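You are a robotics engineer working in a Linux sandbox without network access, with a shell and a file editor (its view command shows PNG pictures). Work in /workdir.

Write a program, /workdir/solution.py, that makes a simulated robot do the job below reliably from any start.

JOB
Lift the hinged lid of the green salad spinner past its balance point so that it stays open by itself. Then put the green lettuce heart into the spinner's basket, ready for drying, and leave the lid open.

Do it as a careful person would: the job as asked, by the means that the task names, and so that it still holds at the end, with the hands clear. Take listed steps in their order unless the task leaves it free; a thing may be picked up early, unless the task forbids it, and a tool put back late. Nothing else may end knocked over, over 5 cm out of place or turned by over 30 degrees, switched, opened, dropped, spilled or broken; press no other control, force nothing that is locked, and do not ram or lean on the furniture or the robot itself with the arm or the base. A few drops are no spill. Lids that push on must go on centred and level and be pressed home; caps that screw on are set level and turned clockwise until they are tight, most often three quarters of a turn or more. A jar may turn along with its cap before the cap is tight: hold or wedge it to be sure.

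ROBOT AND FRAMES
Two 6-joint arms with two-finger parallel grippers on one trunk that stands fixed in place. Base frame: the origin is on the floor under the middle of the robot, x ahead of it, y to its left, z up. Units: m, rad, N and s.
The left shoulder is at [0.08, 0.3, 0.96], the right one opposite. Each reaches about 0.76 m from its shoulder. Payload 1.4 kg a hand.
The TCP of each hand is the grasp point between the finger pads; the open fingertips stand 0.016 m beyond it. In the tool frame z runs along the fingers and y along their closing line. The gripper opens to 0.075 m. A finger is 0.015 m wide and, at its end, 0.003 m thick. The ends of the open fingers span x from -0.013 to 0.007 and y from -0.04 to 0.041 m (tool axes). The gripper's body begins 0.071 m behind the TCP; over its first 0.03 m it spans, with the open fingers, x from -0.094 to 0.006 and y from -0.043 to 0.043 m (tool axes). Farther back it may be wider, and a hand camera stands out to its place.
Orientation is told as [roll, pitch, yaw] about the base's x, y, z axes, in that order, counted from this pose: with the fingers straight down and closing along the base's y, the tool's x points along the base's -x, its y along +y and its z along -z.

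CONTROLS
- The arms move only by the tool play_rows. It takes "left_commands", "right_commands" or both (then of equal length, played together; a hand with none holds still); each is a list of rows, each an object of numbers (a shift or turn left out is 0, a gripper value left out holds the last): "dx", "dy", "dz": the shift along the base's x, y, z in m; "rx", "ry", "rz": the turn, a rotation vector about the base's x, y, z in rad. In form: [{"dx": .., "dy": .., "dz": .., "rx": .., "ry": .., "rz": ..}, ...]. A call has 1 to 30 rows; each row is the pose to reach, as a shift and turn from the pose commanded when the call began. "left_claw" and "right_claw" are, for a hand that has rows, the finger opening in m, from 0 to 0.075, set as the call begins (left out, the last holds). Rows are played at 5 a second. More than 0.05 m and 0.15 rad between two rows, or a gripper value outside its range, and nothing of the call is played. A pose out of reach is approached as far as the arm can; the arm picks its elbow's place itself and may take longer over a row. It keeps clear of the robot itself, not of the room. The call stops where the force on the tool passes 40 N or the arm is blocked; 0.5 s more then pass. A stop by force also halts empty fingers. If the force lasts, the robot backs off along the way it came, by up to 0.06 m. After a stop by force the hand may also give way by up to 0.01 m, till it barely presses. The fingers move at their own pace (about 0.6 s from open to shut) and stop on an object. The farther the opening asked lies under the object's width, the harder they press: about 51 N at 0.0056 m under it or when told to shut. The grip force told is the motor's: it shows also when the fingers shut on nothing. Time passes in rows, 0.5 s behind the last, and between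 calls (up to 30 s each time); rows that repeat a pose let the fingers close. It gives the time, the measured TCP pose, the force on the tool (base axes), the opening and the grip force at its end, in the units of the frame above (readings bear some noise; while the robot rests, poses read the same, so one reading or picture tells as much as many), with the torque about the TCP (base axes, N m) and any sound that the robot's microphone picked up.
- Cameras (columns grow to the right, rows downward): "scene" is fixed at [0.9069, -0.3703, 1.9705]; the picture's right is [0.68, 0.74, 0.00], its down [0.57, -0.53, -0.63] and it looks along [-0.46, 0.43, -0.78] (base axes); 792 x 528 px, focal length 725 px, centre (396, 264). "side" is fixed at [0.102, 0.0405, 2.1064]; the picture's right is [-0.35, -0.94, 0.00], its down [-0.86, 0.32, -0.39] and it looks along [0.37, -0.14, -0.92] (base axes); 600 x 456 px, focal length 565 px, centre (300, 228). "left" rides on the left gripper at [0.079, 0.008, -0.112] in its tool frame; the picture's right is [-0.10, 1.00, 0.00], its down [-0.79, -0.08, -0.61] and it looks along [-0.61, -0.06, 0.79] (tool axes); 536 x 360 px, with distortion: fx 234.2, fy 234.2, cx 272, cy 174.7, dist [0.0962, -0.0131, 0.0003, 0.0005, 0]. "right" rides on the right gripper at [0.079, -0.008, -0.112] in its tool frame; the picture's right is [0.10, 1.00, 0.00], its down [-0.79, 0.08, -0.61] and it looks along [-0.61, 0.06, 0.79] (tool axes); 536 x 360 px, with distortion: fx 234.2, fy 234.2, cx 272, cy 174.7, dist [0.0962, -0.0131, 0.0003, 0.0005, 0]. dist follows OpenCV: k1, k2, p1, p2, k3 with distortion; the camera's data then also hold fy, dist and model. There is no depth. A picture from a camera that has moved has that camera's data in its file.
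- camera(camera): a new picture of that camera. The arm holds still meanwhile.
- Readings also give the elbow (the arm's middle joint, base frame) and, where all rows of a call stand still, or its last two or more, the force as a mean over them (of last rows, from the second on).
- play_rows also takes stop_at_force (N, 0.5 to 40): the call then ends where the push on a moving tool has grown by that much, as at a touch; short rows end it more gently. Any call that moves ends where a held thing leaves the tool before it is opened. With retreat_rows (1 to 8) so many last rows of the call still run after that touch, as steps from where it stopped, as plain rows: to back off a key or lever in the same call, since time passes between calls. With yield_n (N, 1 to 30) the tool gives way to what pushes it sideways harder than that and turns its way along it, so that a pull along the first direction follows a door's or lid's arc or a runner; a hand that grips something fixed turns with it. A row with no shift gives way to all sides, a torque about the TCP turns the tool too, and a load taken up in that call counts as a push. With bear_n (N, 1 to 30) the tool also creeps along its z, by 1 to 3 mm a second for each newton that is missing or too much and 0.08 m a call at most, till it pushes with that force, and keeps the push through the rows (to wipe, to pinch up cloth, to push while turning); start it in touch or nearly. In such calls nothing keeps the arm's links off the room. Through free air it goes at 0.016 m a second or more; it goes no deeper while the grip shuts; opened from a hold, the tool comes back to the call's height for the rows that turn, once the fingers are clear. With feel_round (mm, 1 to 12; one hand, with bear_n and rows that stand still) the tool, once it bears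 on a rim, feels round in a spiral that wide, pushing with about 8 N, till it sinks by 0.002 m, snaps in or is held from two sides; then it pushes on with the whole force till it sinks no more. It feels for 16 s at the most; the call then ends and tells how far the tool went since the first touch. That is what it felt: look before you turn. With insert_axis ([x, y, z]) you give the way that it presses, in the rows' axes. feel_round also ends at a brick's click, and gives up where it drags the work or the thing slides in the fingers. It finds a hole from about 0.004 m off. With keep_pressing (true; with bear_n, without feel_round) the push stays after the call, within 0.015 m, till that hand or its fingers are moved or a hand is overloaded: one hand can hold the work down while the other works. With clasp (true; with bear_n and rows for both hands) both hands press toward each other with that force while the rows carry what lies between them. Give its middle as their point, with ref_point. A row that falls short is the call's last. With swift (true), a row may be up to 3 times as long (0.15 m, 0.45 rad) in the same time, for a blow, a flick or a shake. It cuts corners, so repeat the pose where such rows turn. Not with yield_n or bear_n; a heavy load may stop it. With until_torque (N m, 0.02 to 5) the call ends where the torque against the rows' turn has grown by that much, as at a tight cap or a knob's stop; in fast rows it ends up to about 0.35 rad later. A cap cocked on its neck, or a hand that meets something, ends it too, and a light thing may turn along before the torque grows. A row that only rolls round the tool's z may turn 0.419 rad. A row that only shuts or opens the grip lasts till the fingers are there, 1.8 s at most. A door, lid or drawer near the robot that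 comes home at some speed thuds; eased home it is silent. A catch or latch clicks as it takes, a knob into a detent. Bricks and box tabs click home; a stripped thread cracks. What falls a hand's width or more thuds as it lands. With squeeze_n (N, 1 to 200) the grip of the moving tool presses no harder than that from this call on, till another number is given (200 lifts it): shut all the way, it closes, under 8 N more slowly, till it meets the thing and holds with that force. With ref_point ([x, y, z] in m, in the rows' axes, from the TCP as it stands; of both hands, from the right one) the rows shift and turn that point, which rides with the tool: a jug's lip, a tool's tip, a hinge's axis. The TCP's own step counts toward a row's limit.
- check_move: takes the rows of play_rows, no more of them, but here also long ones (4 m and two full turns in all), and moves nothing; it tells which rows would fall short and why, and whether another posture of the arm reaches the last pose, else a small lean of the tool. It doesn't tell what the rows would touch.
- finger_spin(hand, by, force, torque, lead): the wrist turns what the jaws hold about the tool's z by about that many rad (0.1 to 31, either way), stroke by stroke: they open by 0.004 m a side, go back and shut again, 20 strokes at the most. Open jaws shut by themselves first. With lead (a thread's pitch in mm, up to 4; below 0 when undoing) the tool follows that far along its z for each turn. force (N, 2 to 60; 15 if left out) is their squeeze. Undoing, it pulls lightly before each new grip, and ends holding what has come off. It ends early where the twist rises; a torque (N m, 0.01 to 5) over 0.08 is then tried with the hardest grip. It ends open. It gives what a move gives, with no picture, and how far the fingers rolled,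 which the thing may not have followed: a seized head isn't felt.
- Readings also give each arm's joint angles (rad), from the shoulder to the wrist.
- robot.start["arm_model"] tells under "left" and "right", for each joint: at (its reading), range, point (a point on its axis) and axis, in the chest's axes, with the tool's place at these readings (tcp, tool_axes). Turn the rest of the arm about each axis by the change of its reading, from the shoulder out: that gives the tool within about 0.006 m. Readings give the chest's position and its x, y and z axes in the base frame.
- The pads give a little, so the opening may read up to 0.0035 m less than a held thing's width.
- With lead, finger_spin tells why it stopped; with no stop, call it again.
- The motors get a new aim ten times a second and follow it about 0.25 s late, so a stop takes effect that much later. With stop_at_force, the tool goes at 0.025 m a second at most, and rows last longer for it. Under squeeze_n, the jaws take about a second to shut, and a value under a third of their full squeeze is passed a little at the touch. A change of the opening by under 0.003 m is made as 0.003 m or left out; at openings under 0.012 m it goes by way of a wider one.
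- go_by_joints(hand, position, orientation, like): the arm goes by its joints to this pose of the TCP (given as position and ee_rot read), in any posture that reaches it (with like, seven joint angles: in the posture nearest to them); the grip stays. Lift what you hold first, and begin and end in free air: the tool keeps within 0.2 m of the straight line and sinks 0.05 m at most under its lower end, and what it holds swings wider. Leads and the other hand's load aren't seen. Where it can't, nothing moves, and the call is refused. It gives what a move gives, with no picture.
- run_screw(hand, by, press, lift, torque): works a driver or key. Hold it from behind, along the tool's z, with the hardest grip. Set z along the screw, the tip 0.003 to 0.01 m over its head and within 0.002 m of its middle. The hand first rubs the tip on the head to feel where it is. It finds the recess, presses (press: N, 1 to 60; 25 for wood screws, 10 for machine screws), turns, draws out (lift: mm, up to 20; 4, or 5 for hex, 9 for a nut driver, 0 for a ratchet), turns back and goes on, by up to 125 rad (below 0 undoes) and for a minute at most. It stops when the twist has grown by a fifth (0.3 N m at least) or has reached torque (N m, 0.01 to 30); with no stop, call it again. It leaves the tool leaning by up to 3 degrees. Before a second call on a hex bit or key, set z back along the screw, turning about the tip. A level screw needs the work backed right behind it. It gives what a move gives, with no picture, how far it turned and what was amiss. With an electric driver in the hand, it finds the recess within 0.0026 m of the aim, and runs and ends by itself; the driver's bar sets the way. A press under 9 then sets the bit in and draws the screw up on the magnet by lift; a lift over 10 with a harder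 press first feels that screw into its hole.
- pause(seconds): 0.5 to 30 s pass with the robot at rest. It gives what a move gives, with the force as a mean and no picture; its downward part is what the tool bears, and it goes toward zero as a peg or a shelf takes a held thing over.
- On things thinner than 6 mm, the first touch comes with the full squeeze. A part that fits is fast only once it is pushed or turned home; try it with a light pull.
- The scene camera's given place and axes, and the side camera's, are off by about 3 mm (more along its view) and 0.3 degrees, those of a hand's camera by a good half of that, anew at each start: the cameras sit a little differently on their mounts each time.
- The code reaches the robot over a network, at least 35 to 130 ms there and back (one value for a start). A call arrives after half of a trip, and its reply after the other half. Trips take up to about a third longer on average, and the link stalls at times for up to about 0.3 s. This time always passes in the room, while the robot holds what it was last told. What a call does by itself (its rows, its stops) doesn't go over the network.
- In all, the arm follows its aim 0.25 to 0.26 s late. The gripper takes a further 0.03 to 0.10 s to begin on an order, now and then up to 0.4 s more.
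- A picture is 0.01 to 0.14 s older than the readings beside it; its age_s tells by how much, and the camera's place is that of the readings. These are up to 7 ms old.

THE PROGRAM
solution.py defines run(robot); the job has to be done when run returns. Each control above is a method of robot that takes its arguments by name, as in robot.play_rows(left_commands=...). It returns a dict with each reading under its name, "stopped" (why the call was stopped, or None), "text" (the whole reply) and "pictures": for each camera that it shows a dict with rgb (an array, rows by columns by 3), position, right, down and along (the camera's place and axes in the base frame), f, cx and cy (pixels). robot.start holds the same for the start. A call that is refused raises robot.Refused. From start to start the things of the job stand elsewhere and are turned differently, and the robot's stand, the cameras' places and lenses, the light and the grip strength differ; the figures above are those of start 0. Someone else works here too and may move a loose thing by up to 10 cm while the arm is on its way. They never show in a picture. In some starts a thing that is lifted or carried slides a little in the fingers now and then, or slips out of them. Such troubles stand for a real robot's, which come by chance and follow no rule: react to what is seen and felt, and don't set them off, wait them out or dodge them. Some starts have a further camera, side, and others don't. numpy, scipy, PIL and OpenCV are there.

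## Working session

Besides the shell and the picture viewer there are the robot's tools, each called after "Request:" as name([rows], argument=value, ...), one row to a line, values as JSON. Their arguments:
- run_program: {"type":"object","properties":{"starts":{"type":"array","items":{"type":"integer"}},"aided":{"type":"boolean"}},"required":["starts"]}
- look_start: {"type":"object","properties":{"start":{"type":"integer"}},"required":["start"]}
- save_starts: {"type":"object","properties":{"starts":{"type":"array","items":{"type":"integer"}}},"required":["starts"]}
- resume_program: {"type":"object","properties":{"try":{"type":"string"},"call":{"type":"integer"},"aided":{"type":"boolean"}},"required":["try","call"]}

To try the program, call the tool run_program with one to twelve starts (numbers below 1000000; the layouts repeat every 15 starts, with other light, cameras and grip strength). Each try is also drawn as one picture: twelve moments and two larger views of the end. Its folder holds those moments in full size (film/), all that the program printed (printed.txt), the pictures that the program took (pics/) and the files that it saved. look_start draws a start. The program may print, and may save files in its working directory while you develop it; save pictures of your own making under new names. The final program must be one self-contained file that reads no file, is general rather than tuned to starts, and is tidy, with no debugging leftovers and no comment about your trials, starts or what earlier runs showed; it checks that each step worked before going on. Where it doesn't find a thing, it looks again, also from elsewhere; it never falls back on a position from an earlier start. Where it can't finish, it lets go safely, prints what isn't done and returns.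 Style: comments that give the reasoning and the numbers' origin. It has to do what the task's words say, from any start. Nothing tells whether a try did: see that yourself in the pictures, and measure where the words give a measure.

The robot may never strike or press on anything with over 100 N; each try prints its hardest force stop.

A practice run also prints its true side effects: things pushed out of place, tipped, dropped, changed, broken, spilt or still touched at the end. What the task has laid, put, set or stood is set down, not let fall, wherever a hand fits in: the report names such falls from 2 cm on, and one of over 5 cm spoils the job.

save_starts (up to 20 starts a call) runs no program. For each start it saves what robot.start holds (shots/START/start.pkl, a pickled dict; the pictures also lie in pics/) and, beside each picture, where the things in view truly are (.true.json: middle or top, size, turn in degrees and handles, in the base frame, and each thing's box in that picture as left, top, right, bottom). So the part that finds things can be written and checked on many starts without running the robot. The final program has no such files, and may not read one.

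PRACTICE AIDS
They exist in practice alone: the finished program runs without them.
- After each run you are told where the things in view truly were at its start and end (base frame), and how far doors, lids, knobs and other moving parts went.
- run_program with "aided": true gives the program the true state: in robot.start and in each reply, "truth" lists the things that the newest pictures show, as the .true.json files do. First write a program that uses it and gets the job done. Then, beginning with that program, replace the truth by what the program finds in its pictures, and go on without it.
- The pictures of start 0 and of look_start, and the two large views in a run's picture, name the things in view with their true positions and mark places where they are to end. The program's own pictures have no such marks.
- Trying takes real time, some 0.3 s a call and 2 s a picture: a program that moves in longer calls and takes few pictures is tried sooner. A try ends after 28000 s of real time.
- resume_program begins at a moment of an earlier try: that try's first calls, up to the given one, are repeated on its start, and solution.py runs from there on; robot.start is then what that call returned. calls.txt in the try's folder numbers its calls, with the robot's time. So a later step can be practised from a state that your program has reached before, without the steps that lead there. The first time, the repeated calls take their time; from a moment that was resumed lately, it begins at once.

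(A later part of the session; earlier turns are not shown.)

```bash
cd /workdir && awk '/^locate_lettuce/{f=1} f' runs/013_start32/log.txt | cut -c1-250 | head -80; cat runs/013_start32/printed.txt; ls runs/013_start32/film runs/013_start32/fits
```

```text
locate_lettuce []
  fit 12 lettuce [('scene', 16), ('side', 17)] sup [0.85 0.81] sur 3 [616.2 185.3 931.  170.7   0.1] d [-3.8 -4.7 -0.  20.7  0.1] 
  fit 13 lettuce [('scene', 16), ('side', 17)] sup [0.48 0.73] sur 2 [613.4 185.9 930.9 342.5  -0.2] d [-6.6 -4.1 -0.1 12.5 -0.2] 
    play l 10 t 67.2 at [0.518 0.227 1.078] err [-3.1  3.2  0.2] 0.7deg gap 0.075 F [-7.8, 1.1, -6.5]  
  fit 14 lettuce [('left', 18)] sup [0.82] sur 1 [621.3 183.8 930.8 172.4  -0.3] d [-8.7  3.8 -0.2  7.4 -0.3]  hand [ 2.5 -0.7  0.9] off [-0.1  0.1  0.2  3.2  0.6 -3.5]
  fit 15 lettuce [('left', 18)] sup [0.67] sur 3 [612.9 186.1 930.7 350.8   0.1] d [-17.1   6.1  -0.3   5.8   0.1]  hand [ 4.2 -1.1  1. ] off [-0.1  0.1  0.2  2.9  0.7 -3.5]
   plan_picking left cost 9.4 [-0.006  0.796  0.141  0.209  3.142  0.576  0.019  1.512  0.007 -0.04   0.002  0.015  0.601] 1.9s
   plan_placing left cost 1.6 [ 0.581 -0.017 -1.303  0.036  0.009  0.001  0.015  0.417] 0.7s
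      held [-9. -0. 10.] [-0.77  0.    0.64] margin 0.10 room 14 let 8 sink 14
   plan_placing right cost 2.3 [ 0.642  0.03   1.369  0.038 -0.008  0.001  0.016  0.441] 0.7s
      held [-9. -0. 10.] [-0.77  0.    0.64] margin 0.10 room 12 let 6 sink 13
   plan_turning left cost 3.6 [-0.012  0.541  0.088  0.377  3.142  0.452  0.255  1.326 -0.012  0.629 -0.041  0.166  0.   ] 3.7s
pick ['']
    play l 3 t 74.5 at [0.58  0.197 1.022] err [ 3.4 -1.  -4.3] 1.0deg gap 0.075 F [6.0, -0.2, 2.1]  
  fit 16 lettuce [('left', 19)] sup [0.93] sur 1 [618.3 183.5 931.2 171.5  -1.3] d [-3.  -0.3  0.5 -0.9 -1. ]  hand [ 0.2  0.1 -2. ] off [-0.   0.1  0.2  3.2  0.5 -3.7]
    play l 7 t 76.6 at [0.601 0.19  0.988] err [-1.2 -0.8  8.3] 1.3deg gap 0.075 F [-1.3, 1.2, 0.9]  
    play l 2 t 77.5 at [0.602 0.19  0.98 ] err [0.4 0.  0.6] 0.2deg gap 0.075 F [-2.4, 0.7, 0.6]  
  fit 17 lettuce [('left', 20)] sup [0.82] sur 1 [617.6 184.1 931.2 170.   -1.6] d [-0.8  0.6 -0.  -1.5 -0.3]  hand [-0.  -0.1  0.4] off [-0.1  0.1  0.2  3.3  0.6 -3.7]
    play l 4 t 79.1 at [0.617 0.187 0.954] err [ 0.8  0.3 -0.5] 0.1deg gap 0.075 F [5.0, -1.2, 2.7]  
  fit 18 lettuce [('left', 21)] sup [0.7] sur 0 [617.3 183.6 931.2 169.5  -1.6] d [-0.3 -0.4 -0.  -0.5 -0. ]  hand [-0.3  0.1  0.3] off [-0.1  0.   0.2  3.4  0.5 -3.7]
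    play l 4 t 80.6 at [0.628 0.182 0.933] err [0.5 0.4 0. ] 0.1deg gap 0.075 F [-11.8, 1.7, -3.6]  
    play l 10 t 83.7 at [0.629 0.182 0.934] err [ 1.  -0.6  1.4] 0.2deg gap 0.0632 F [-0.9, 1.0, 1.2]  
    play l 9 t 86.2 at [0.626 0.182 0.983] err [ -3.4   0.2 -22.5] 3.4deg gap 0.0632 F [13.9, -1.3, 2.8]  
lay_on_table ['', '']
    play l 22 t 91.1 at [0.461 0.243 1.   ] err [11.  -1.8  7.6] 1.7deg gap 0.0632 F [5.8, -0.6, -0.8]  
  fit 19 lettuce [('left', 22)] sup [0.47] sur 1 [619.9 182.2 931.  169.5  -3. ] d [ 2.6 -1.4 -0.1 -0.1 -1.3]  hand [-0.  0.  0.] off [-0.1  0.   0.2  3.4  0.5 -3.7]
    play l 9 t 93.7 at [0.441 0.245 0.944] err [-8.6  0.3 10.8] 1.0deg gap 0.0632 F [-5.2, 0.0, -2.1]  
    play l 2 t 94.7 at [0.448 0.245 0.933] err [-1.2  0.5  0.1] 0.3deg gap 0.0632 F [-3.4, 0.7, -1.8]  
let_go_of_lettuce ['left']
    play l 4 t 96.2 at [0.448 0.244 0.933] err [-0.2 -1.  -0.7] 0.2deg gap 0.0692 F [-2.5, 0.2, -0.4]  
    play l 4 t 97.6 at [0.448 0.244 0.933] err [0.1 0.1 0. ] 0.0deg gap 0.075 F [-1.5, -0.5, -0.5]  
    play l 6 t 99.3 at [0.472 0.296 1.021] err [ 0.7 -2.  -6.3] 1.4deg gap 0.075 F [8.2, 2.0, 2.5]  
    play l 18 t 103.5 at [0.27  0.396 1.183] err [1.  0.1 6.3] 1.5deg gap 0.075 F [0.5, -0.3, 3.5]  
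locate_lettuce []
  fit 20 lettuce [('scene', 23), ('side', 24)] sup [0.5  0.89] sur 1 [451.8 253.9 930.3  74.4  -0.4] d [-8.2  3.9 -0.7 -0.6 -0.4] 
  fit 21 lettuce [('scene', 23), ('side', 24)] sup [0.2  0.62] sur 1 [454.8 260.5 930.3 252.9   0.4] d [-5.2 10.5 -0.7 -2.1  0.4] 
    play l 6 t 105.8 at [0.367 0.259 1.089] err [-2.7  3.4  1.3] 1.1deg gap 0.075 F [-2.7, 2.5, -3.4]  
  fit 22 lettuce [('left', 25)] sup [0.64] sur 1 [454.3 251.9 930.8  74.6  -0.4] d [-5.7  1.9 -0.2 -0.4 -0.4]  hand [ 2.4 -0.9  0.7] off [-0.1  0.1  0.3  3.   0.4 -3.7]
  fit 23 lettuce [('left', 25)] sup [0.44] sur 1 [451.8 256.5 931.  252.6   0.5] d [-8.2  6.5  0.  -2.4  0.5]  hand [ 2.6 -2.4 -0. ] off [-0.   0.   0.3  3.   0.1 -3.6]
   plan_picking left cost 1.7 [-0.014  0.595 -0.11   0.454  0.     0.572 -0.028 -1.357  0.035  0.005  0.001  0.016  0.418] 4.0s
pick ['']
    play l 13 t 113.6 at [0.425 0.178 1.025] err [ 1.3 -2.6  1.7] 0.8deg gap 0.075 F [2.7, -1.6, 3.3]  
  fit 24 lettuce [('left', 26)] sup [0.76] sur 2 [452.3 249.1 930.5  77.7  -2.1] d [-2.  -2.8 -0.3  3.1 -1.8]  hand [-0.5  1.   0.8] off [-0.   0.1  0.2  3.3  0.  -3.4]
    play l 8 t 115.9 at [0.437 0.206 0.976] err [-0.8  0.7 -1. ] 1.0deg gap 0.075 F [-2.6, 0.2, -1.5]  
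  fit 25 lettuce [('left', 27)] sup [0.78] sur 0 [451.  249.  930.6  78.   -2.1] d [-1.3 -0.1  0.1  0.4 -0. ]  hand [-0.1  0.1 -0.5] off [-0.   0.1  0.2  3.4 -0.1 -3.5]
    play l 4 t 117.3 at [0.443 0.221 0.954] err [0.2 0.7 1.3] 0.2deg gap 0.075 F [-6.3, 3.7, -3.0]  
  fit 26 lettuce [('left', 28)] sup [0.7] sur 0 [450.7 249.1 930.6  78.5  -2.1] d [-0.2  0.1 -0.   0.5  0. ]  hand [-0.1 -0.   0.1] off [-0.   0.1  0.2  3.4 -0.1 -3.5]
    play l 4 t 118.8 at [0.447 0.234 0.932] err [-0.5  0.4 -0.5] 0.2deg gap 0.075 F [-6.3, 2.4, -1.8]  
    play l 10 t 121.9 at [0.448 0.234 0.932] err [ 0.6 -0.1 -0.2] 0.1deg gap 0.062 F [-2.0, 0.6, 1.2]  
    play l 9 t 124.3 at [0.445 0.234 0.996] err [-2.1  0.1 -6. ] 1.1deg gap 0.062 F [-4.6, 1.8, -4.6]  
lay_in_basket []
  fit 27 lettuce [('left', 29)] sup [0.71] sur 2 [451.8 249.5 928.3  80.1   4.5] d [ 1.   0.4 -2.3  1.6  6.7]  hand [-0. -0.  0.] off [-0.   0.1  0.2  3.4 -0.1 -3.5]
   plan_placing left cost 1.6 [ 0.579 -0.069 -1.346  0.035  0.003  0.004  0.032  0.347] 0.8s
      held [-11.  -1.  12.] [-0.78  0.04  0.62] margin 0.10 room 13 let 9 sink 14
    play l 42 t 130.0 at [0.451 0.193 1.257] err [-117.9  161.5  100.8] 116.3deg gap 0.0412 F [-1.0, 0.8, -4.4] stopped in row 16 (left hand): the held thing left the tool; the commanded pose is now the measured one ['heard: thud, thud']
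  !! lay_in_basket the left arm was stopped: stopped in row 16 (left hand): the held thing left the tool; the commanded pose is now the measured one
clear_hands []
find_spinner []
  fit 28 salad s [('scene', 30), ('side', 31)] sup [0.3 0.5] sur 1 [578.1   7.1  -6.5  87.7] d [ 8.1  7.1 -3.7 -2.3] 
put_back []
lay_on_table ['', '']
    play l 15 t 134.0 at [0.449 0.23  0.998] err [ 1.4 -4.3  5.7] 1.3deg gap 0.0 F [-1.1, 0.1, 2.6]  
  !! lay_on_table the lettuce isn't between the fingers
  !! put_back the lettuce isn't between the fingers
clear_hands []
    play l 1 t 134.8 at [0.445 0.232 1.015] err [-4.1  2.  -4.8] 0.9deg gap 0.0 F [-6.5, 2.9, -3.6]  
    play l 10 t 137.4 at [0.274 0.396 1.178] err [ 2.3  0.7 -0.8] 0.5deg gap 0.0 F [-0.1, -3.9, -2.5]  
find_spinner []
  fit 29 salad s [('scene', 33), ('side', 34)] sup [0.58 0.43] sur 3 [553.6   5.2  -3.8  93.3] d [-16.4  -9.8   2.7   3.3] 
look_into_basket []
    play l 19 t 142.2 at [0.468 0.043 1.17 ] err [-0.1  3.3  3. ] 0.8deg gap 0.0 F [1.2, -1.9, 2.8]  
  fit 30 salad s [('left', 35)] sup [0.74] sur 3 [552.9   4.9  -3.   94.1] d [-0.6 -0.3  0.8  0.8]  hand [-0.4  2.  -5.2] off [-0.1  0.1  0.2  4.5  0.  -4.3]
  share left 0.00
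locate_lettuce []
    play l 11 t 145.7 at [0.416 0.056 1.124] err [ 1.9 -5.2 -6.4] 1.1deg gap 0.0 F [0.2, -0.8, -0.4]  
    play l 9 t 148.9 at [0.545 0.228 1.082] err [-3.9  1.1  5. ] 0.4deg gap 0.0 F [-4.7, -0.2, -2.4]  
    play l 4 t 150.6 at [0.416 0.225 1.096] err [ 6.4  1.4 -2.8] 0.8deg gap 0.0 F [6.5, 0.2, 5.1]  
    play l 8 t 153.1 at [0.267 0.391 1.174] err [-2.9 -3.3  0.5] 0.7deg gap 0.0 F [1.3, -2.2, 0.2]  
    play r 8 t 155.4 at [ 0.44  -0.262  1.08 ] err [-4.  -0.1 -0.1] 0.6deg gap 0.0748 F [-2.0, -0.2, -1.9]  
    play r 8 t 157.7 at [ 0.272 -0.398  1.188] err [ 3.5 -0.6 -1. ] 0.9deg gap 0.0748 F [2.2, 1.4, 4.4]  
Setback: the left arm was stopped: stopped in row 16 (left hand): the held thing left the tool; the commanded pose is now the measured one.
Setback: the lettuce isn't between the fingers.
Setback: the lettuce heart is nowhere to be seen.
Setback: the lettuce heart is nowhere to be seen.
Setback: the lettuce heart is nowhere to be seen.
Setback: the lettuce heart is nowhere to be seen.
The lid stands open.
Not done: the lettuce isn't seen in the basket.
runs/013_start32/film:
00_0s.png
01_21s.png
02_44s.png
03_64s.png
04_81s.png
05_103s.png
06_122s.png
07_137s.png
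08_166s.png
09_195s.png
10_225s.png
11_254s.png

runs/013_start32/fits:
001_sal_scene.jpg
001_sal_side.jpg
002_sal_scene.jpg
002_sal_side.jpg
003_sal_left.jpg
004_sal_right.jpg
005_sal_right.jpg
006_sal_right.jpg
007_sal_left.jpg
008_sal_left.jpg
009_sal_left.jpg
009_sal_scene.jpg
009_sal_side.jpg
010_sal_left.jpg
010_sal_scene.jpg
010_sal_side.jpg
011_sal_scene.jpg
011_sal_side.jpg
012_let_scene.jpg
012_let_side.jpg
013_let_scene.jpg
013_let_side.jpg
014_let_left.jpg
015_let_left.jpg
016_let_left.jpg
017_let_left.jpg
018_let_left.jpg
019_let_left.jpg
020_let_scene.jpg
020_let_side.jpg
021_let_scene.jpg
021_let_side.jpg
022_let_left.jpg
023_let_left.jpg
024_let_left.jpg
025_let_left.jpg
026_let_left.jpg
027_let_left.jpg
028_sal_scene.jpg
028_sal_side.jpg
029_sal_scene.jpg
029_sal_side.jpg
030_sal_left.jpg
031_sal_scene.jpg
031_sal_side.jpg
032_sal_left.jpg
033_sal_scene.jpg
033_sal_side.jpg
034_sal_left.jpg
035_sal_scene.jpg
035_sal_side.jpg
036_sal_left.jpg
```

View /workdir/runs/013_start32/film.png

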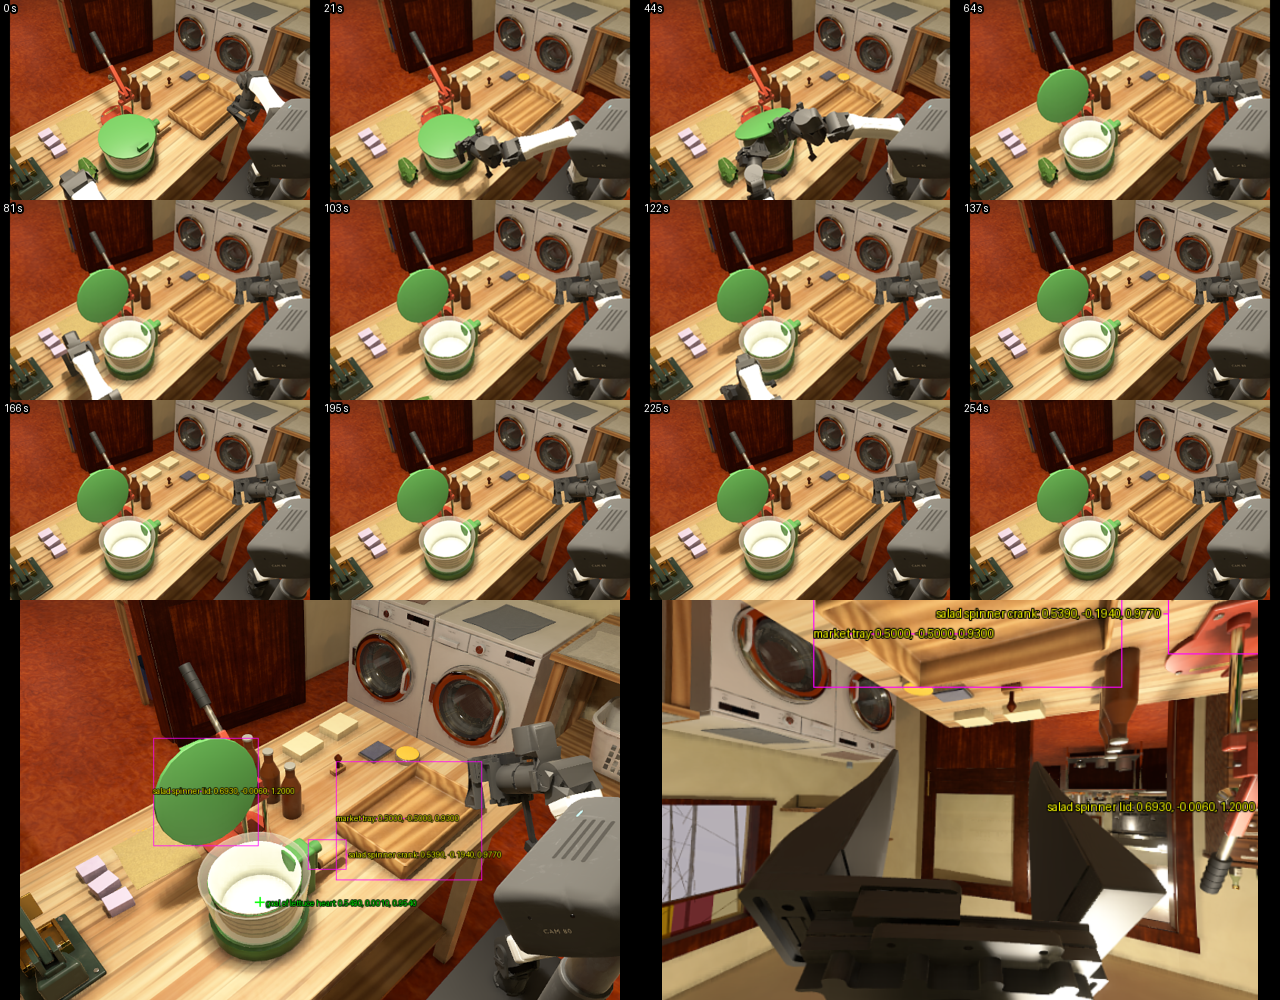

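```bash
cd /workdir && cut -c1-220 runs/013_start36/log.txt | head -100
```

```text
clear_hands []
    play l 4 t 1.4 at [0.305 0.299 1.016] err [-1.7 -0.8 -3.8] 0.5deg gap 0.075 F [-4.6, 0.3, -4.3]  
    play l 8 t 3.5 at [0.268 0.401 1.187] err [ 2.2  1.8 -0.6] 0.5deg gap 0.075 F [0.1, -2.2, -4.7]  
    play r 4 t 4.9 at [ 0.305 -0.3    1.017] err [-2.  -0.9 -3.4] 0.6deg gap 0.075 F [-2.7, 1.2, -4.2]  
    play r 8 t 7.1 at [ 0.268 -0.4    1.188] err [ 2.2 -0.1 -0.2] 0.6deg gap 0.075 F [1.3, -0.6, 0.7]  
find_spinner []
  fit 1 salad s [('scene', 0), ('side', 1)] sup [0.79 0.85] sur 2 [ 594.7 -150.9    0.2    0. ] d [ 9.7 -0.9  0.2  0. ] 
  fit 2 salad s [('scene', 0), ('side', 1)] sup [0.79 0.85] sur 0 [ 594.4 -151.     0.2    0. ] d [-0.4 -0.1  0.2  0. ] 
put_back []
open_lid []
   plan_opening left cost 7.0 [1.571 1.853] 1.5s
   plan_opening right cost 0.6 [-0.055 -0.063  0.596  1.713 -0.045 -0.013  0.093  1.774 -1.449] 1.5s
survey_lid ['right']
    play r 9 t 11.7 at [ 0.464 -0.18   1.193] err [-1.7 -0.7  4. ] 1.1deg gap 0.075 F [-6.9, -2.3, -8.0]  
  fit 3 salad s [('right', 2)] sup [0.68] sur 2 [ 595.9 -150.9    0.1   -0. ] d [ 1.5  0.1 -0.  -0.1]  hand [ -1.1  -3.3 -10. ] off [ 0.1 -0.  -0.2  3.3  0.2  0.6]
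survey_lid ['left']
    play r 9 t 14.2 at [ 0.269 -0.393  1.18 ] err [2.8 1.6 2.2] 0.7deg gap 0.075 F [1.5, 0.0, 4.4]  
    play l 17 t 18.3 at [ 0.478 -0.062  1.183] err [-0.   2.5  4.4] 1.0deg gap 0.075 F [2.4, -0.9, 2.1]  
  fit 4 salad s [('left', 3)] sup [0.73] sur 2 [ 596.4 -151.3    0.2   -0. ] d [ 0.6 -0.4  0.1 -0. ]  hand [ 0.6  5.7 -9.7] off [-0.1 -0.   0.   2.7 -1.1  1.3]
take_handle ['']
    play l 14 t 22.6 at [ 0.438 -0.154  1.098] err [ 2.5 -1.8  7.7] 1.1deg gap 0.075 F [1.2, 0.4, 3.1]  
  fit 5 salad s [('left', 4)] sup [0.77] sur 2 [ 596.9 -151.3    0.2   -0. ] d [ 0.4 -0.  -0.   0. ]  hand [-4.7 -2.1 -1.3] off [-0.3  0.2 -0.1  2.3 -0.3  1.9]
    play l 5 t 24.2 at [ 0.461 -0.152  1.087] err [-4.8 -0.5 -3.5] 0.4deg gap 0.075 F [-4.0, 6.1, -1.6]  
    play l 1 t 25.2 at [ 0.466 -0.153  1.088] err [-0.3 -1.1 -2. ] 0.4deg gap 0.075 F [-4.5, 8.8, -1.3]  
  fit 6 salad s [('left', 5)] sup [0.68] sur 3 [ 597.  -151.1    0.3   -0. ] d [0.1 0.2 0.1 0. ]  hand [-2.3 -1.4 -0.3] off [-0.5  0.1 -0.1  2.4  0.3  2.1]
    play l 5 t 27.0 at [ 0.497 -0.151  1.095] err [0.6 0.2 4.7] 0.5deg gap 0.075 F [3.1, -6.3, 2.3]  
    play l 1 t 27.8 at [ 0.496 -0.152  1.092] err [ 0.3 -0.5  2. ] 0.3deg gap 0.075 F [-0.7, 1.3, 1.6]  
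    play l 1 t 28.6 at [ 0.496 -0.152  1.091] err [ 0.1 -0.6  1.2] 0.2deg gap 0.075 F [1.2, -1.9, 2.6]  
    play l 10 t 32.4 at [ 0.497 -0.151  1.091] err [ 0.4  1.4 -0.5] 0.4deg gap 0.0498 F [-0.2, -1.3, 2.7]  
raise_lid ['']
    play l 16 t 37.4 at [ 0.539 -0.151  1.199] err [-1.2 -0.2 -8. ] 0.9deg gap 0.0158 F [6.9, -12.0, 2.5] stopped in row 16 (left hand): the held thing left the tool; the commanded pose is now the measured one 
  !! raise_lid the left arm was stopped: stopped in row 16 (left hand): the held thing left the tool; the commanded pose is now the measured one
lower_lid ['']
let_go_of_handle ['left']
    play l 4 t 39.6 at [ 0.539 -0.152  1.198] err [-0.5 -0.7 -1.1] 0.2deg gap 0.075 F [-0.3, -0.4, -0.9]  
    play l 4 t 40.9 at [ 0.475 -0.154  1.175] err [ 3.7 -2.  -4.4] 0.4deg gap 0.075 F [4.7, -9.6, 2.4]  
    play l 24 t 46.3 at [0.265 0.398 1.189] err [-1.   2.6 11.1] 0.8deg gap 0.075 F [1.7, -2.6, 0.9]  
  !! open_lid the left arm was stopped: stopped in row 16 (left hand): the held thing left the tool; the commanded pose is now the measured one
clear_hands []
find_spinner []
  fit 7 salad s [('scene', 6), ('side', 7)] sup [0.88 0.86] sur 1 [ 602.7 -157.1    2.4   17.8] d [ 2.7  7.9  2.2 -2.2] 
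put_back []
open_lid []
   plan_opening right cost 0.3 [1.359 1.309] 1.6s
   plan_opening left cost 7.9 [-0.057  0.064 -0.987  1.802  0.029  0.089 -0.742  1.897 -1.328] 1.6s
survey_lid ['left']
    play l 16 t 52.3 at [ 0.471 -0.049  1.204] err [-5.7  5.5 -1. ] 0.3deg gap 0.075 F [-7.0, 6.5, -7.9]  
  fit 8 salad s [('left', 8)] sup [0.98] sur 1 [ 603.  -157.1    2.3   17.6] d [ 0.3 -0.  -0.1 -0.1]  hand [0.1 0.6 1.9] off [-0.4  0.2 -0.1  2.3  0.1  2.6]
survey_lid ['right']
    play l 16 t 56.2 at [0.273 0.389 1.181] err [ 6.9 -6.9  1.1] 0.6deg gap 0.075 F [1.6, -2.2, 3.8]  
    play r 9 t 58.7 at [ 0.465 -0.188  1.221] err [-2.9 -1.9  1.2] 0.7deg gap 0.075 F [-5.6, -2.3, -7.4]  
  fit 9 salad s [('right', 9)] sup [1.] sur 0 [ 603.  -157.1    2.2   17.7] d [-0.   0.  -0.1  0. ]  hand [0.1 0.7 0.2] off [ 0.1 -0.  -0.1  3.1  0.3  0.8]
take_handle ['']
    play r 5 t 60.4 at [ 0.463 -0.162  1.169] err [ 3.3  0.9 -2.9] 1.6deg gap 0.075 F [4.9, 1.3, 4.9]  
  fit 10 salad s [('right', 10)] sup [0.45] sur 0 [ 603.  -157.     2.2   17.7] d [-0.   0.1 -0.1  0. ]  hand [ 0.1 -0.5 -0.5] off [ 0.  -0.1  0.   3.2  0.5  1. ]
  fit 11 salad s [('right', 10), ('scene', 11), ('side', 12)] sup [0.44 0.88 0.87] sur 0 [ 603.2 -156.8    2.2   17.7] d [ 0.2  0.2 -0.   0. ]  hand [ 0.4 -0.4 -0.4] off [ 0.1 -0.   0.   3.1  0.5  1. ]
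    play r 4 t 62.2 at [ 0.484 -0.162  1.161] err [-5.1 -0.3 -3.5] 0.4deg gap 0.075 F [-3.5, -1.1, -3.0]  
    play r 1 t 62.9 at [ 0.49  -0.161  1.166] err [0.7 0.4 1.2] 0.4deg gap 0.075 F [-1.8, 0.4, 0.7]  
  fit 12 salad s [('right', 13)] sup [0.41] sur 1 [ 602.9 -156.9    2.    17.7] d [-0.3 -0.1 -0.2  0. ]  hand [0.2 1.  0.6] off [ 0.2 -0.1 -0.1  3.2  0.4  0.9]
  fit 13 salad s [('right', 13), ('scene', 14), ('side', 15)] sup [0.42 0.88 0.86] sur 2 [ 603.  -156.7    2.1   17.8] d [-0.2  0.1 -0.1  0.1]  hand [0.5 1.1 0.7] off [ 0.2 -0.1 -0.   3.2  0.4  0.9]
    play r 4 t 64.7 at [ 0.519 -0.159  1.159] err [-0.1  1.   0.8] 0.1deg gap 0.075 F [-5.1, -1.6, -3.6]  
    play r 10 t 68.6 at [ 0.519 -0.16   1.16 ] err [ 0.6 -1.   1.1] 0.3deg gap 0.0499 F [-2.5, 0.2, -0.3]  
raise_lid ['']
    play r 7 t 70.6 at [ 0.538 -0.159  1.195] err [ -7.8  -0.1 -12. ] 2.8deg gap 0.0499 F [-10.7, -3.8, -7.6]  
reach_under_lid ['']
    play l 4 t 75.4 at [0.272 0.39  1.181] err [-1.   1.3 -0.5] 0.2deg gap 0.0 F [0.3, -0.8, 1.1]  
    play l 19 t 79.8 at [ 0.503 -0.013  1.11 ] err [-1.6  2.   2.7] 1.0deg gap 0.0 F [0.9, 0.1, 3.3]  
  fit 14 salad s [('left', 16)] sup [0.41] sur 1 [ 603.  -157.2    2.2   28.3] d [-0.1 -0.5  0.1 -1.7]  hand [-0.2  1.1  1.5] off [-0.4  0.2 -0.1  2.2  0.2  2.6]
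  fit 15 salad s [('left', 16), ('scene', 17), ('side', 18)] sup [0.42 0.8  0.88] sur 1 [ 602.9 -156.7    1.8   28. ] d [-0.1  0.  -0.3 -2. ]  hand [0.5 1.1 1.3] off [-0.4  0.2 -0.1  2.2  0.3  2.5]
    play l 3 t 81.3 at [ 0.521 -0.045  1.109] err [-2.8  1.8 -1.4] 0.5deg gap 0.0 F [-4.5, 5.1, 1.3]  
    play l 3 t 82.5 at [ 0.547 -0.08   1.12 ] err [ 1.2 -0.2  0.9] 0.4deg gap 0.0 F [-5.3, 5.6, 0.3]  
  fit 16 salad s [('left', 19)] sup [0.51] sur 0 [ 603.  -156.8    1.9   28. ] d [ 0. -0.  0.  0.]  hand [-0.2  0.4 -0.2] off [-0.4  0.2 -0.1  2.2  0.3  2.5]
    play l 3 t 83.8 at [ 0.552 -0.081  1.135] err [ 0.3 -1.9 -3.5] 0.2deg gap 0.0 F [-2.6, 2.1, -0.6]  
let_go_of_handle ['right']
    play r 4 t 85.3 at [ 0.543 -0.158  1.201] err [4.4 1.  5.9] 1.6deg gap 0.0748 F [-5.2, -0.2, -3.3]  
    play r 4 t 86.7 at [ 0.485 -0.159  1.227] err [8.8 0.8 7.3] 1.7deg gap 0.0748 F [4.4, 0.0, 1.3]  
    play r 11 t 89.5 at [ 0.267 -0.395  1.177] err [-1.8 -1.  -1.2] 0.3deg gap 0.0748 F [-0.8, 0.0, -4.2]  
push_lid_over ['']
    play l 25 t 95.0 at [ 0.705 -0.065  1.179] err [-12.6 -13.3  17.3] 3.1deg gap 0.0 F [-12.1, 5.5, -0.9]  
  fit 17 salad s [('left', 20), ('scene', 21), ('side', 22)] sup [0.71 0.86 0.78] sur 7 [ 603.8 -156.8    1.3   88.1] d [ 0.9 -0.1 -0.6 -7.9]  hand [-3.1 -0.8 -2. ] off [-0.4  0.3 -0.2  2.4 -0.3  2. ]
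    play l 4 t 96.8 at [ 0.678 -0.019  1.131] err [ 15.2   5.6 -23.9] 3.6deg gap 0.0 F [9.0, -4.0, 0.2]  
    play l 4 t 98.5 at [ 0.678 -0.019  1.132] err [0.1 0.8 0.1] 0.2deg gap 0.0745 F [5.8, -3.8, -0.6]  
  !! push_lid_over the left arm can't reach a pose it needs
  !! open_lid the left arm can't reach a pose it needs
clear_hands []
    play l 21 t 103.3 at [0.266 0.403 1.189] err [1.4 6.3 8.8] 0.9deg gap 0.0745 F [-0.2, 0.1, -2.0]  
find_spinner []
  fit 18 salad s [('scene', 23), ('side', 24)] sup [0.86 0.72] sur 1 [ 603.1 -156.8    1.1   88.2] d [ 3.1  8.2 -0.2 -1.8] 
put_back []
open_lid []
survey_lid ['right']
    play r 12 t 107.3 at [ 0.566 -0.19   1.288] err [-6.2 -3.1  0.5] 0.3deg gap 0.0748 F [1.2, -0.9, 2.1]  
  fit 19 salad s [('right', 25)] sup [0.81] sur 1 [ 603.2 -157.2    1.2   88.2] d [ 0.1 -0.3  0.1  0. ]  hand [-0.2 -2.  -0.1] off [ 0.  -0.1 -0.1  3.4 -0.1  0.3]
reach_under_lid ['']
    play r 4 t 112.2 at [ 0.569 -0.19   1.288] err [ 2.4  1.6 -0.1] 0.2deg gap 0.0 F [1.0, -0.2, 0.4]  
    play r 26 t 118.0 at [ 0.627 -0.225  1.229] err [ 5.4  2.7 -5.8] 1.3deg gap 0.0 F [6.6, 1.6, 2.4]  
  fit 20 salad s [('right', 26)] sup [0.66] sur 1 [ 603.4 -157.2    1.2   88.2] d [0.2 0.  0.  0. ]  hand [-3.6  2.1 -0.2] off [-0.  -0.1  0.   3.   0.5  0.5]
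    play r 2 t 119.2 at [ 0.64  -0.202  1.245] err [-9.8 -3.1  7.2] 1.5deg gap 0.0 F [-8.7, -1.3, -3.1]  
    play r 3 t 120.3 at [ 0.678 -0.169  1.242] err [1.4 0.4 1.7] 0.5deg gap 0.0 F [-7.6, -0.8, -4.4]  
  fit 21 salad s [('right', 27)] sup [0.4] sur 0 [ 603.5 -157.4    1.3   88.2] d [ 0.1 -0.2  0.1 -0. ]  hand [ 0.5 -0.8  0.6] off [-0.1 -0.1  0.1  3.1  0.5  0.6]
```

View /workdir/runs/013_start36/film.png

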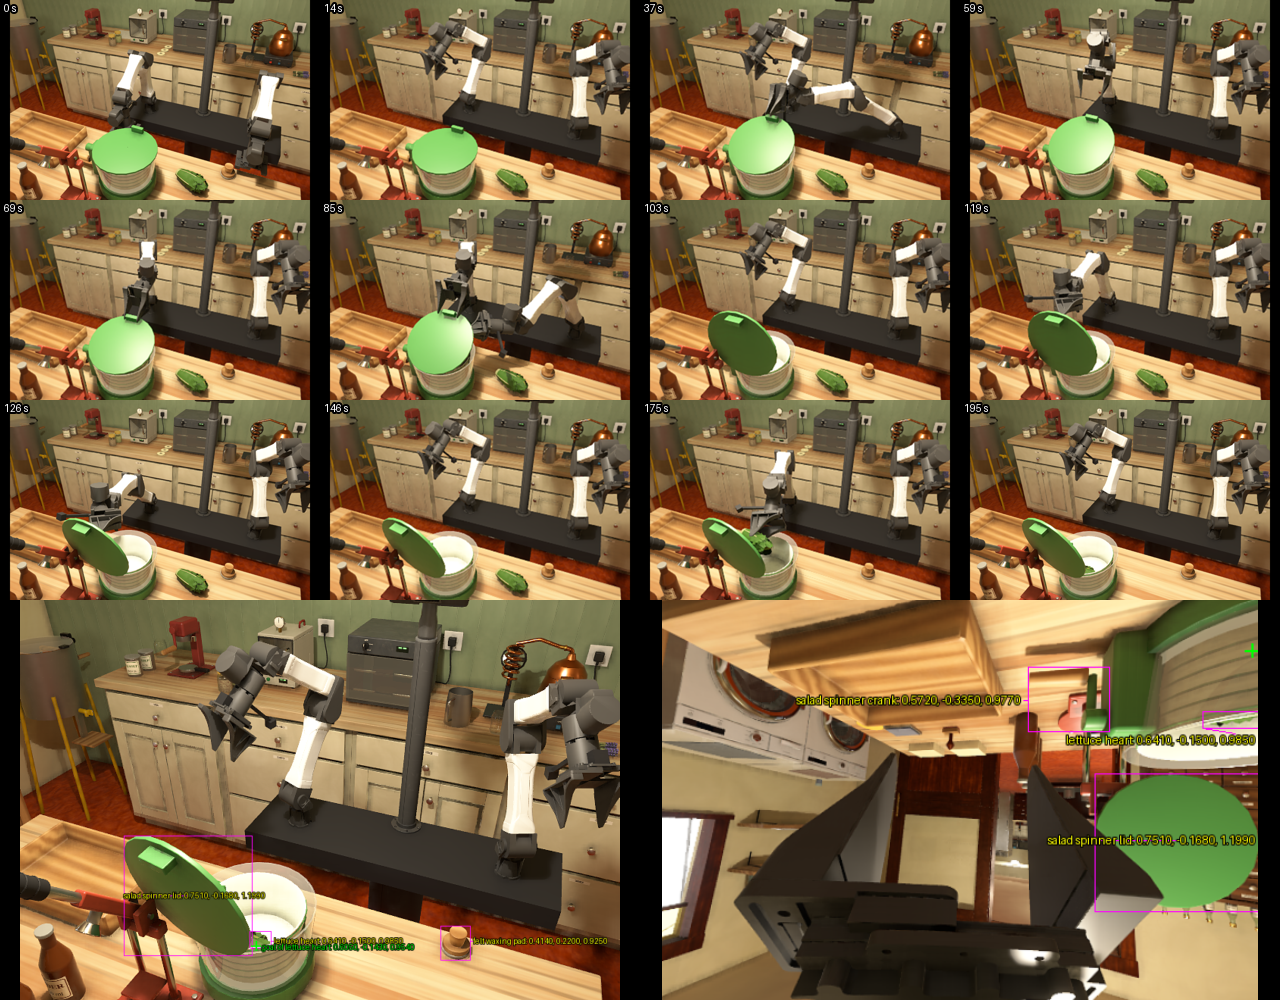

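```bash
cd /workdir && cut -c1-220 runs/013_start36/log.txt | sed -n 101,125p; echo ======; cut -c1-220 runs/013_start42/log.txt | awk '/^raise_lid/{f=1} f' | head -60
```

```text
  fit 22 salad s [('right', 27), ('scene', 28), ('side', 29)] sup [0.4  0.84 0.81] sur 1 [ 603.6 -157.3    1.1   88.2] d [ 0.2 -0.2 -0.1 -0.1]  hand [ 0.5 -1.   0.7] off [-0.2 -0.2  0.1  3.   0.4  0.5]
    play r 3 t 122.0 at [ 0.694 -0.17   1.244] err [-1.3 -0.9  1. ] 0.5deg gap 0.0 F [-7.1, -0.7, -2.7]  
push_lid_over ['']
    play r 5 t 123.5 at [ 0.722 -0.159  1.262] err [-10.7   8.8  18.6] 3.6deg gap 0.0 F [-13.8, -2.3, -4.2]  
  fit 23 salad s [('right', 30), ('scene', 31), ('side', 32)] sup [0.61 0.72 0.81] sur 9 [ 600.7 -155.8   -1.1   94.4] d [-3.   1.5 -2.2 -1.6]  hand [-1.4 -1.  -2. ] off [-0.4  0.  -0.3  3.3  0.9  1.1]
    play r 4 t 125.4 at [ 0.737 -0.162  1.248] err [-3.7  9.2  6.2] 1.8deg gap 0.0 F [-11.2, 0.1, -1.2]  
  fit 24 salad s [('right', 33), ('scene', 34), ('side', 35)] sup [0.65 0.55 0.83] sur 11 [ 598.4 -152.1   -5.5  100.1] d [-2.3  3.7 -4.5  0.5]  hand [-0.5  0.2  0.1] off [-0.4  0.1 -0.3  3.2  0.9  1.1]
    play r 4 t 127.2 at [ 0.717 -0.22   1.195] err [ 22.8 -15.7 -45.7] 7.0deg gap 0.0 F [9.9, 0.0, 3.3]  
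    play r 4 t 129.0 at [ 0.711 -0.216  1.206] err [-6.1  4.3 11.5] 2.4deg gap 0.0745 F [1.1, -0.1, 0.6]  
    play r 19 t 133.4 at [ 0.268 -0.398  1.182] err [ 4.5 -5.2  4.8] 1.3deg gap 0.0745 F [2.8, 0.7, 4.3]  
  fit 25 salad s [('scene', 36), ('side', 37)] sup [0.54 0.75] sur 8 [ 601.1 -147.5   -9.   100.6] d [ 2.7  4.6 -3.5  0.5] 
locate_lettuce []
  fit 26 lettuce [('scene', 38), ('side', 39)] sup [0.67 0.88] sur 2 [525.6  91.6 929.9  71.   -1. ] d [-4.4  1.6 -1.1 11.  -1. ] 
  fit 27 lettuce [('scene', 38), ('side', 39)] sup [0.41 0.64] sur 2 [529.8  98.7 930.8 253.1   0.1] d [-0.2  8.7 -0.2 13.1  0.1] 
    play l 11 t 137.1 at [0.434 0.122 1.082] err [-7.5  1.  -1.9] 1.3deg gap 0.0745 F [-5.7, 2.1, -5.2]  
  fit 28 lettuce [('left', 40)] sup [0.57] sur 1 [517.7  88.9 930.4  64.2   0.2] d [-2.3  8.9 -0.6  4.2  0.2]  hand [ 1.7 -2.2  1.7] off [-0.4  0.4 -0.2  1.9 -0.5  1.9]
  fit 29 lettuce [('left', 40)] sup [0.4] sur 2 [529.1  79.3 930.9 253.8  -0.8] d [ 9.1 -0.7 -0.1 13.8 -0.8]  hand [-2.1  0.9  0.5] off [-0.5  0.3 -0.2  2.7 -0.3  1.7]
   plan_picking right cost 3.6 [-0.015  0.635 -0.105  0.007  0.     0.614 -0.199  0.981  0.028 -0.024  0.01   0.035  0.588] 6.0s
pick ['']
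    play l 11 t 146.3 at [0.274 0.391 1.186] err [ 5.8 -5.   3.8] 1.0deg gap 0.0745 F [0.6, -0.8, 3.6]  
    play r 20 t 151.5 at [0.467 0.018 1.019] err [-6.4 -1.9 -0.7] 1.2deg gap 0.0745 F [-6.7, -5.8, -4.0]  
  fit 30 lettuce [('right', 41)] sup [0.68] sur 3 [517.   89.4 930.9  69.5  -1.9] d [-0.7  0.4  0.5  5.2 -2.1]  hand [-0.5 -2.1 -2.4] off [-0.4  0.  -0.3  3.6  0.4  1. ]
    play r 8 t 153.9 at [0.498 0.046 0.979] err [2.4 0.1 2.2] 0.7deg gap 0.0745 F [3.5, 3.2, 2.7]  
    play r 1 t 154.7 at [0.495 0.046 0.974] err [-0.2  0.6 -2.3] 0.4deg gap 0.0745 F [-5.1, -3.8, -2.1]  
  fit 31 lettuce [('right', 42)] sup [0.68] sur 1 [518.   90.1 930.8  70.9  -2.4] d [ 1.1  0.7 -0.1  1.4 -0.5]  hand [-0.4 -0.5 -0. ] off [-0.4  0.  -0.3  3.5  0.3  1. ]
======
raise_lid ['']
    play r 16 t 31.6 at [ 0.486 -0.096  1.193] err [ -8.5  -0.1 -14. ] 2.8deg gap 0.0499 F [-7.5, -4.9, -9.1]  
reach_under_lid ['']
    play l 4 t 33.3 at [0.269 0.398 1.193] err [-1.6 -0.3 -1. ] 0.4deg gap 0.0 F [1.2, 1.4, 2.7]  
    play l 15 t 36.9 at [0.426 0.027 1.117] err [0.8 2.9 3.3] 0.7deg gap 0.0 F [1.4, 0.3, 2.6]  
  fit 7 salad s [('left', 6)] sup [0.56] sur 1 [551.3 -97.8  -0.5  27.7] d [ 0.9 -1.   0.  -2.3]  hand [-2.4  1.6  1. ] off [ 0.1  0.1  0.3 -1.   0.4  0.7]
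    play l 3 t 38.2 at [ 0.449 -0.003  1.105] err [-5.  -0.6 -7.4] 0.9deg gap 0.0 F [-6.1, 3.8, 0.4]  
    play l 3 t 39.4 at [ 0.485 -0.028  1.119] err [ 0.5 -0.1  2. ] 0.6deg gap 0.0 F [-3.8, 3.4, -0.1]  
  fit 8 salad s [('left', 7)] sup [0.49] sur 1 [550.9 -97.3  -0.5  27.6] d [-0.4  0.5  0.  -0.1]  hand [ 1.1 -1.1  0.5] off [-0.   0.1  0.1 -0.9  0.9  1. ]
    play l 3 t 40.6 at [ 0.493 -0.03   1.128] err [ 2.7 -2.7 -8.8] 0.9deg gap 0.0 F [0.3, -0.7, -2.6]  
    play l 2 t 41.6 at [ 0.49  -0.029  1.137] err [-0.3 -1.6  0.2] 0.3deg gap 0.0 F [0.6, -1.5, -2.5]  
let_go_of_handle ['right']
    play r 4 t 44.0 at [ 0.486 -0.096  1.193] err [-0.3  0.6  0.5] 0.2deg gap 0.075 F [-1.1, -0.8, -0.8]  
    play r 4 t 45.4 at [ 0.43  -0.096  1.229] err [11.4 -0.4 13.9] 2.9deg gap 0.075 F [0.7, -1.2, -1.1]  
    play r 12 t 48.9 at [ 0.257 -0.401  1.204] err [-1.4 -2.1  2. ] 0.8deg gap 0.075 F [1.4, 2.2, 3.2]  
push_lid_over ['']
    play l 29 t 55.3 at [ 0.672 -0.048  1.254] err [-6.4  0.2 19.1] 2.1deg gap 0.0 F [-3.5, 2.1, 0.3]  
  fit 9 salad s [('left', 8), ('scene', 9), ('side', 10)] sup [0.84 0.66 0.77] sur 3 [548.5 -97.7   0.3  94.6] d [-2.4 -0.4  0.8 -1.4]  hand [-2.2 -3.   1.2] off [-0.4  0.   0.1 -1.   0.8  1.6]
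    play l 4 t 57.1 at [ 0.674 -0.053  1.254] err [-10.8  -5.9  19.5] 3.2deg gap 0.0 F [-7.8, 2.4, 0.2]  
  fit 10 salad s [('left', 11), ('scene', 12), ('side', 13)] sup [0.79 0.68 0.76] sur 2 [548.5 -97.9  -0.2  95.8] d [-0.  -0.2 -0.5 -3.6]  hand [-0.4 -0.5 -0.1] off [-0.4  0.   0.1 -1.   0.8  1.7]
    play l 3 t 58.7 at [ 0.64  -0.028  1.198] err [ 16.1   2.1 -31.8] 4.4deg gap 0.0 F [10.2, -6.2, 2.0]  
    play l 4 t 61.3 at [ 0.64  -0.03   1.197] err [-0.4 -1.7 -0.9] 0.2deg gap 0.075 F [1.3, -1.3, 0.3]  
  !! push_lid_over the left arm can't reach a pose it needs
  !! open_lid the left arm can't reach a pose it needs
clear_hands []
    play l 26 t 67.6 at [0.268 0.409 1.198] err [3.1 7.  6.3] 1.8deg gap 0.075 F [1.5, -1.3, 4.2]  
find_spinner []
  fit 11 salad s [('scene', 14), ('side', 15)] sup [0.75 0.81] sur 1 [548.7 -96.6  -0.7  95.7] d [ 8.7 -6.6 -0.5 -4.3] 
locate_lettuce []
  fit 12 lettuce [('scene', 16), ('side', 17)] sup [0.78 0.89] sur 0 [676.6 117.1 931.3 123.1  -0. ] d [-3.4 -2.9  0.3  3.1 -0. ] 
  fit 13 lettuce [('scene', 16), ('side', 17)] sup [0.4 0.6] sur 1 [669.7 125.7 931.  301.5  -0.6] d [-10.3   5.7   0.    1.5  -0.6] 
    play l 13 t 71.9 at [0.568 0.145 1.075] err [-3.4  3.1  0.5] 0.6deg gap 0.075 F [-12.1, 1.9, -7.2]  
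  fit 14 lettuce [('left', 18)] sup [0.52] sur 3 [670.2 115.  931.  129.7  -0.7] d [  0.2   5.   -0.  -20.3  -0.7]  hand [ 0.3 -0.9  0.2] off [-0.4  0.   0.1 -1.1  0.6  1.8]
  fit 15 lettuce [('left', 18)] sup [0.23] sur 1 [666.8 118.9 930.9 322.4   0.2] d [-3.2  8.9 -0.1 -7.6  0.2]  hand [ 1.1 -1.5  0.7] off [-0.4  0.   0.1 -1.3  0.5  1.7]
   plan_picking left cost 17.7 [-0.006  0.85  -0.209  0.216  3.142  0.868  0.256  1.925  0.027 -0.04   0.014  0.017  0.692] 2.1s
   plan_placing left cost 8.3 [ 0.847  0.076  1.573  0.011 -0.04   0.007  0.015  0.46 ] 0.8s
      held [-9. -0. 10.] [-0.77  0.    0.64] margin 0.09 room 4 let 6 sink 19
   plan_placing right cost 1.3 [ 0.508  0.126  1.409  0.032 -0.01   0.001  0.015  0.415] 0.8s
      held [-9. -0. 10.] [-0.77  0.    0.64] margin 0.10 room 15 let 9 sink 14
   plan_turning left cost 9.2 [-0.01   0.876 -0.175  0.     3.142  0.426  0.106  1.364 -0.012  0.651 -0.143  0.471  0.   ] 3.7s
pick ['']
    play l 11 t 81.1 at [0.614 0.161 0.999] err [ 1.7 -4.9 -2.3] 0.4deg gap 0.075 F [-4.5, 0.2, -1.8]  
  fit 16 lettuce [('left', 19)] sup [0.72] sur 3 [673.1 117.2 930.9 127.5  -0.5] d [ 2.9  2.3 -0.1 -2.2  0.2]  hand [-1.5 -0.6 -1.3] off [-0.4  0.1  0.2 -1.2  1.1  2.2]
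    play l 7 t 83.2 at [0.644 0.145 0.968] err [-3.4  4.9  1.3] 0.6deg gap 0.075 F [-8.7, 1.1, -1.8]  
    play l 1 t 84.0 at [0.65  0.14  0.968] err [ 2.9 -0.5  1.6] 0.6deg gap 0.075 F [-3.2, 0.0, -0.1]  
    play l 1 t 84.8 at [0.649 0.14  0.963] err [ 1.6 -0.3 -3.4] 0.1deg gap 0.075 F [-9.0, 1.7, -2.4]  
    play l 1 t 85.5 at [0.647 0.139 0.963] err [-0.1 -1.1 -3.6] 0.4deg gap 0.075 F [2.4, 0.0, -0.7]  
  fit 17 lettuce [('left', 20)] sup [0.74] sur 1 [672.9 115.6 931.1 127.7  -0.8] d [-0.2 -1.6  0.2  0.2 -0.3]  hand [ 0.5 -0.3 -0.9] off [-0.4  0.1  0.2 -1.4  0.7  2.1]
    play l 4 t 87.0 at [0.664 0.123 0.957] err [-0.   0.4  8.5] 1.0deg gap 0.075 F [-10.0, 2.7, -2.0]  
    play l 2 t 88.0 at [0.665 0.123 0.953] err [0.8 0.2 4.4] 0.5deg gap 0.075 F [-9.8, 2.0, -1.5]  
    play l 1 t 88.8 at [0.664 0.122 0.947] err [-0.1 -0.6 -1.5] 0.4deg gap 0.075 F [-10.4, 1.9, -1.4]  
  fit 18 lettuce [('left', 21)] sup [0.67] sur 0 [673.4 115.1 931.1 126.7  -0.9] d [ 0.4 -0.4 -0.  -1.  -0.1]  hand [0.1 0.1 0.1] off [-0.4  0.1  0.2 -1.4  0.6  2.1]
    play l 4 t 90.2 at [0.679 0.109 0.931] err [ 1.4  0.3 -1.5] 0.3deg gap 0.075 F [-5.4, 2.2, -0.3]  
    play l 10 t 93.4 at [0.678 0.108 0.923] err [-1.7 -0.4 -8.3] 0.7deg gap 0.0639 F [5.5, 0.1, 0.7]  
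    play l 9 t 95.8 at [0.673 0.11  0.971] err [ -4.6   1.3 -21.4] 3.3deg gap 0.0639 F [9.5, -1.8, -0.5]  
lay_on_table ['', '']
    play l 13 t 99.0 at [0.431 0.098 1.005] err [ 7.6  0.5 13. ] 1.6deg gap 0.0639 F [8.6, -0.7, 1.2]  
  fit 19 lettuce [('left', 22)] sup [0.32] sur 0 [673.1 114.7 931.9 127.1  -2.9] d [-0.3 -0.5  0.8  0.4 -2. ]  hand [-0.  0. -0.] off [-0.4  0.1  0.2 -1.4  0.6  2.1]
  fit 20 lettuce [('left', 22)] sup [0.14] sur 0 [683.8 104.7 933.8 124.7 -66.1] d [ 2.5  0.3  0.8 -2.   4.8]  hand [ 0.  0. -0.] off [-0.4  0.1  0.2 -1.4  0.6  2.1]
  fit 21 lettuce [('left', 22)] sup [0.2] sur 2 [680.4 115.5 929.2 129.2 -42.9] d [ 3.2  5.5 -5.   2.5 -7. ]  hand [ 0.  0. -0.] off [-0.4  0.1  0.2 -1.4  0.6  2.1]
```

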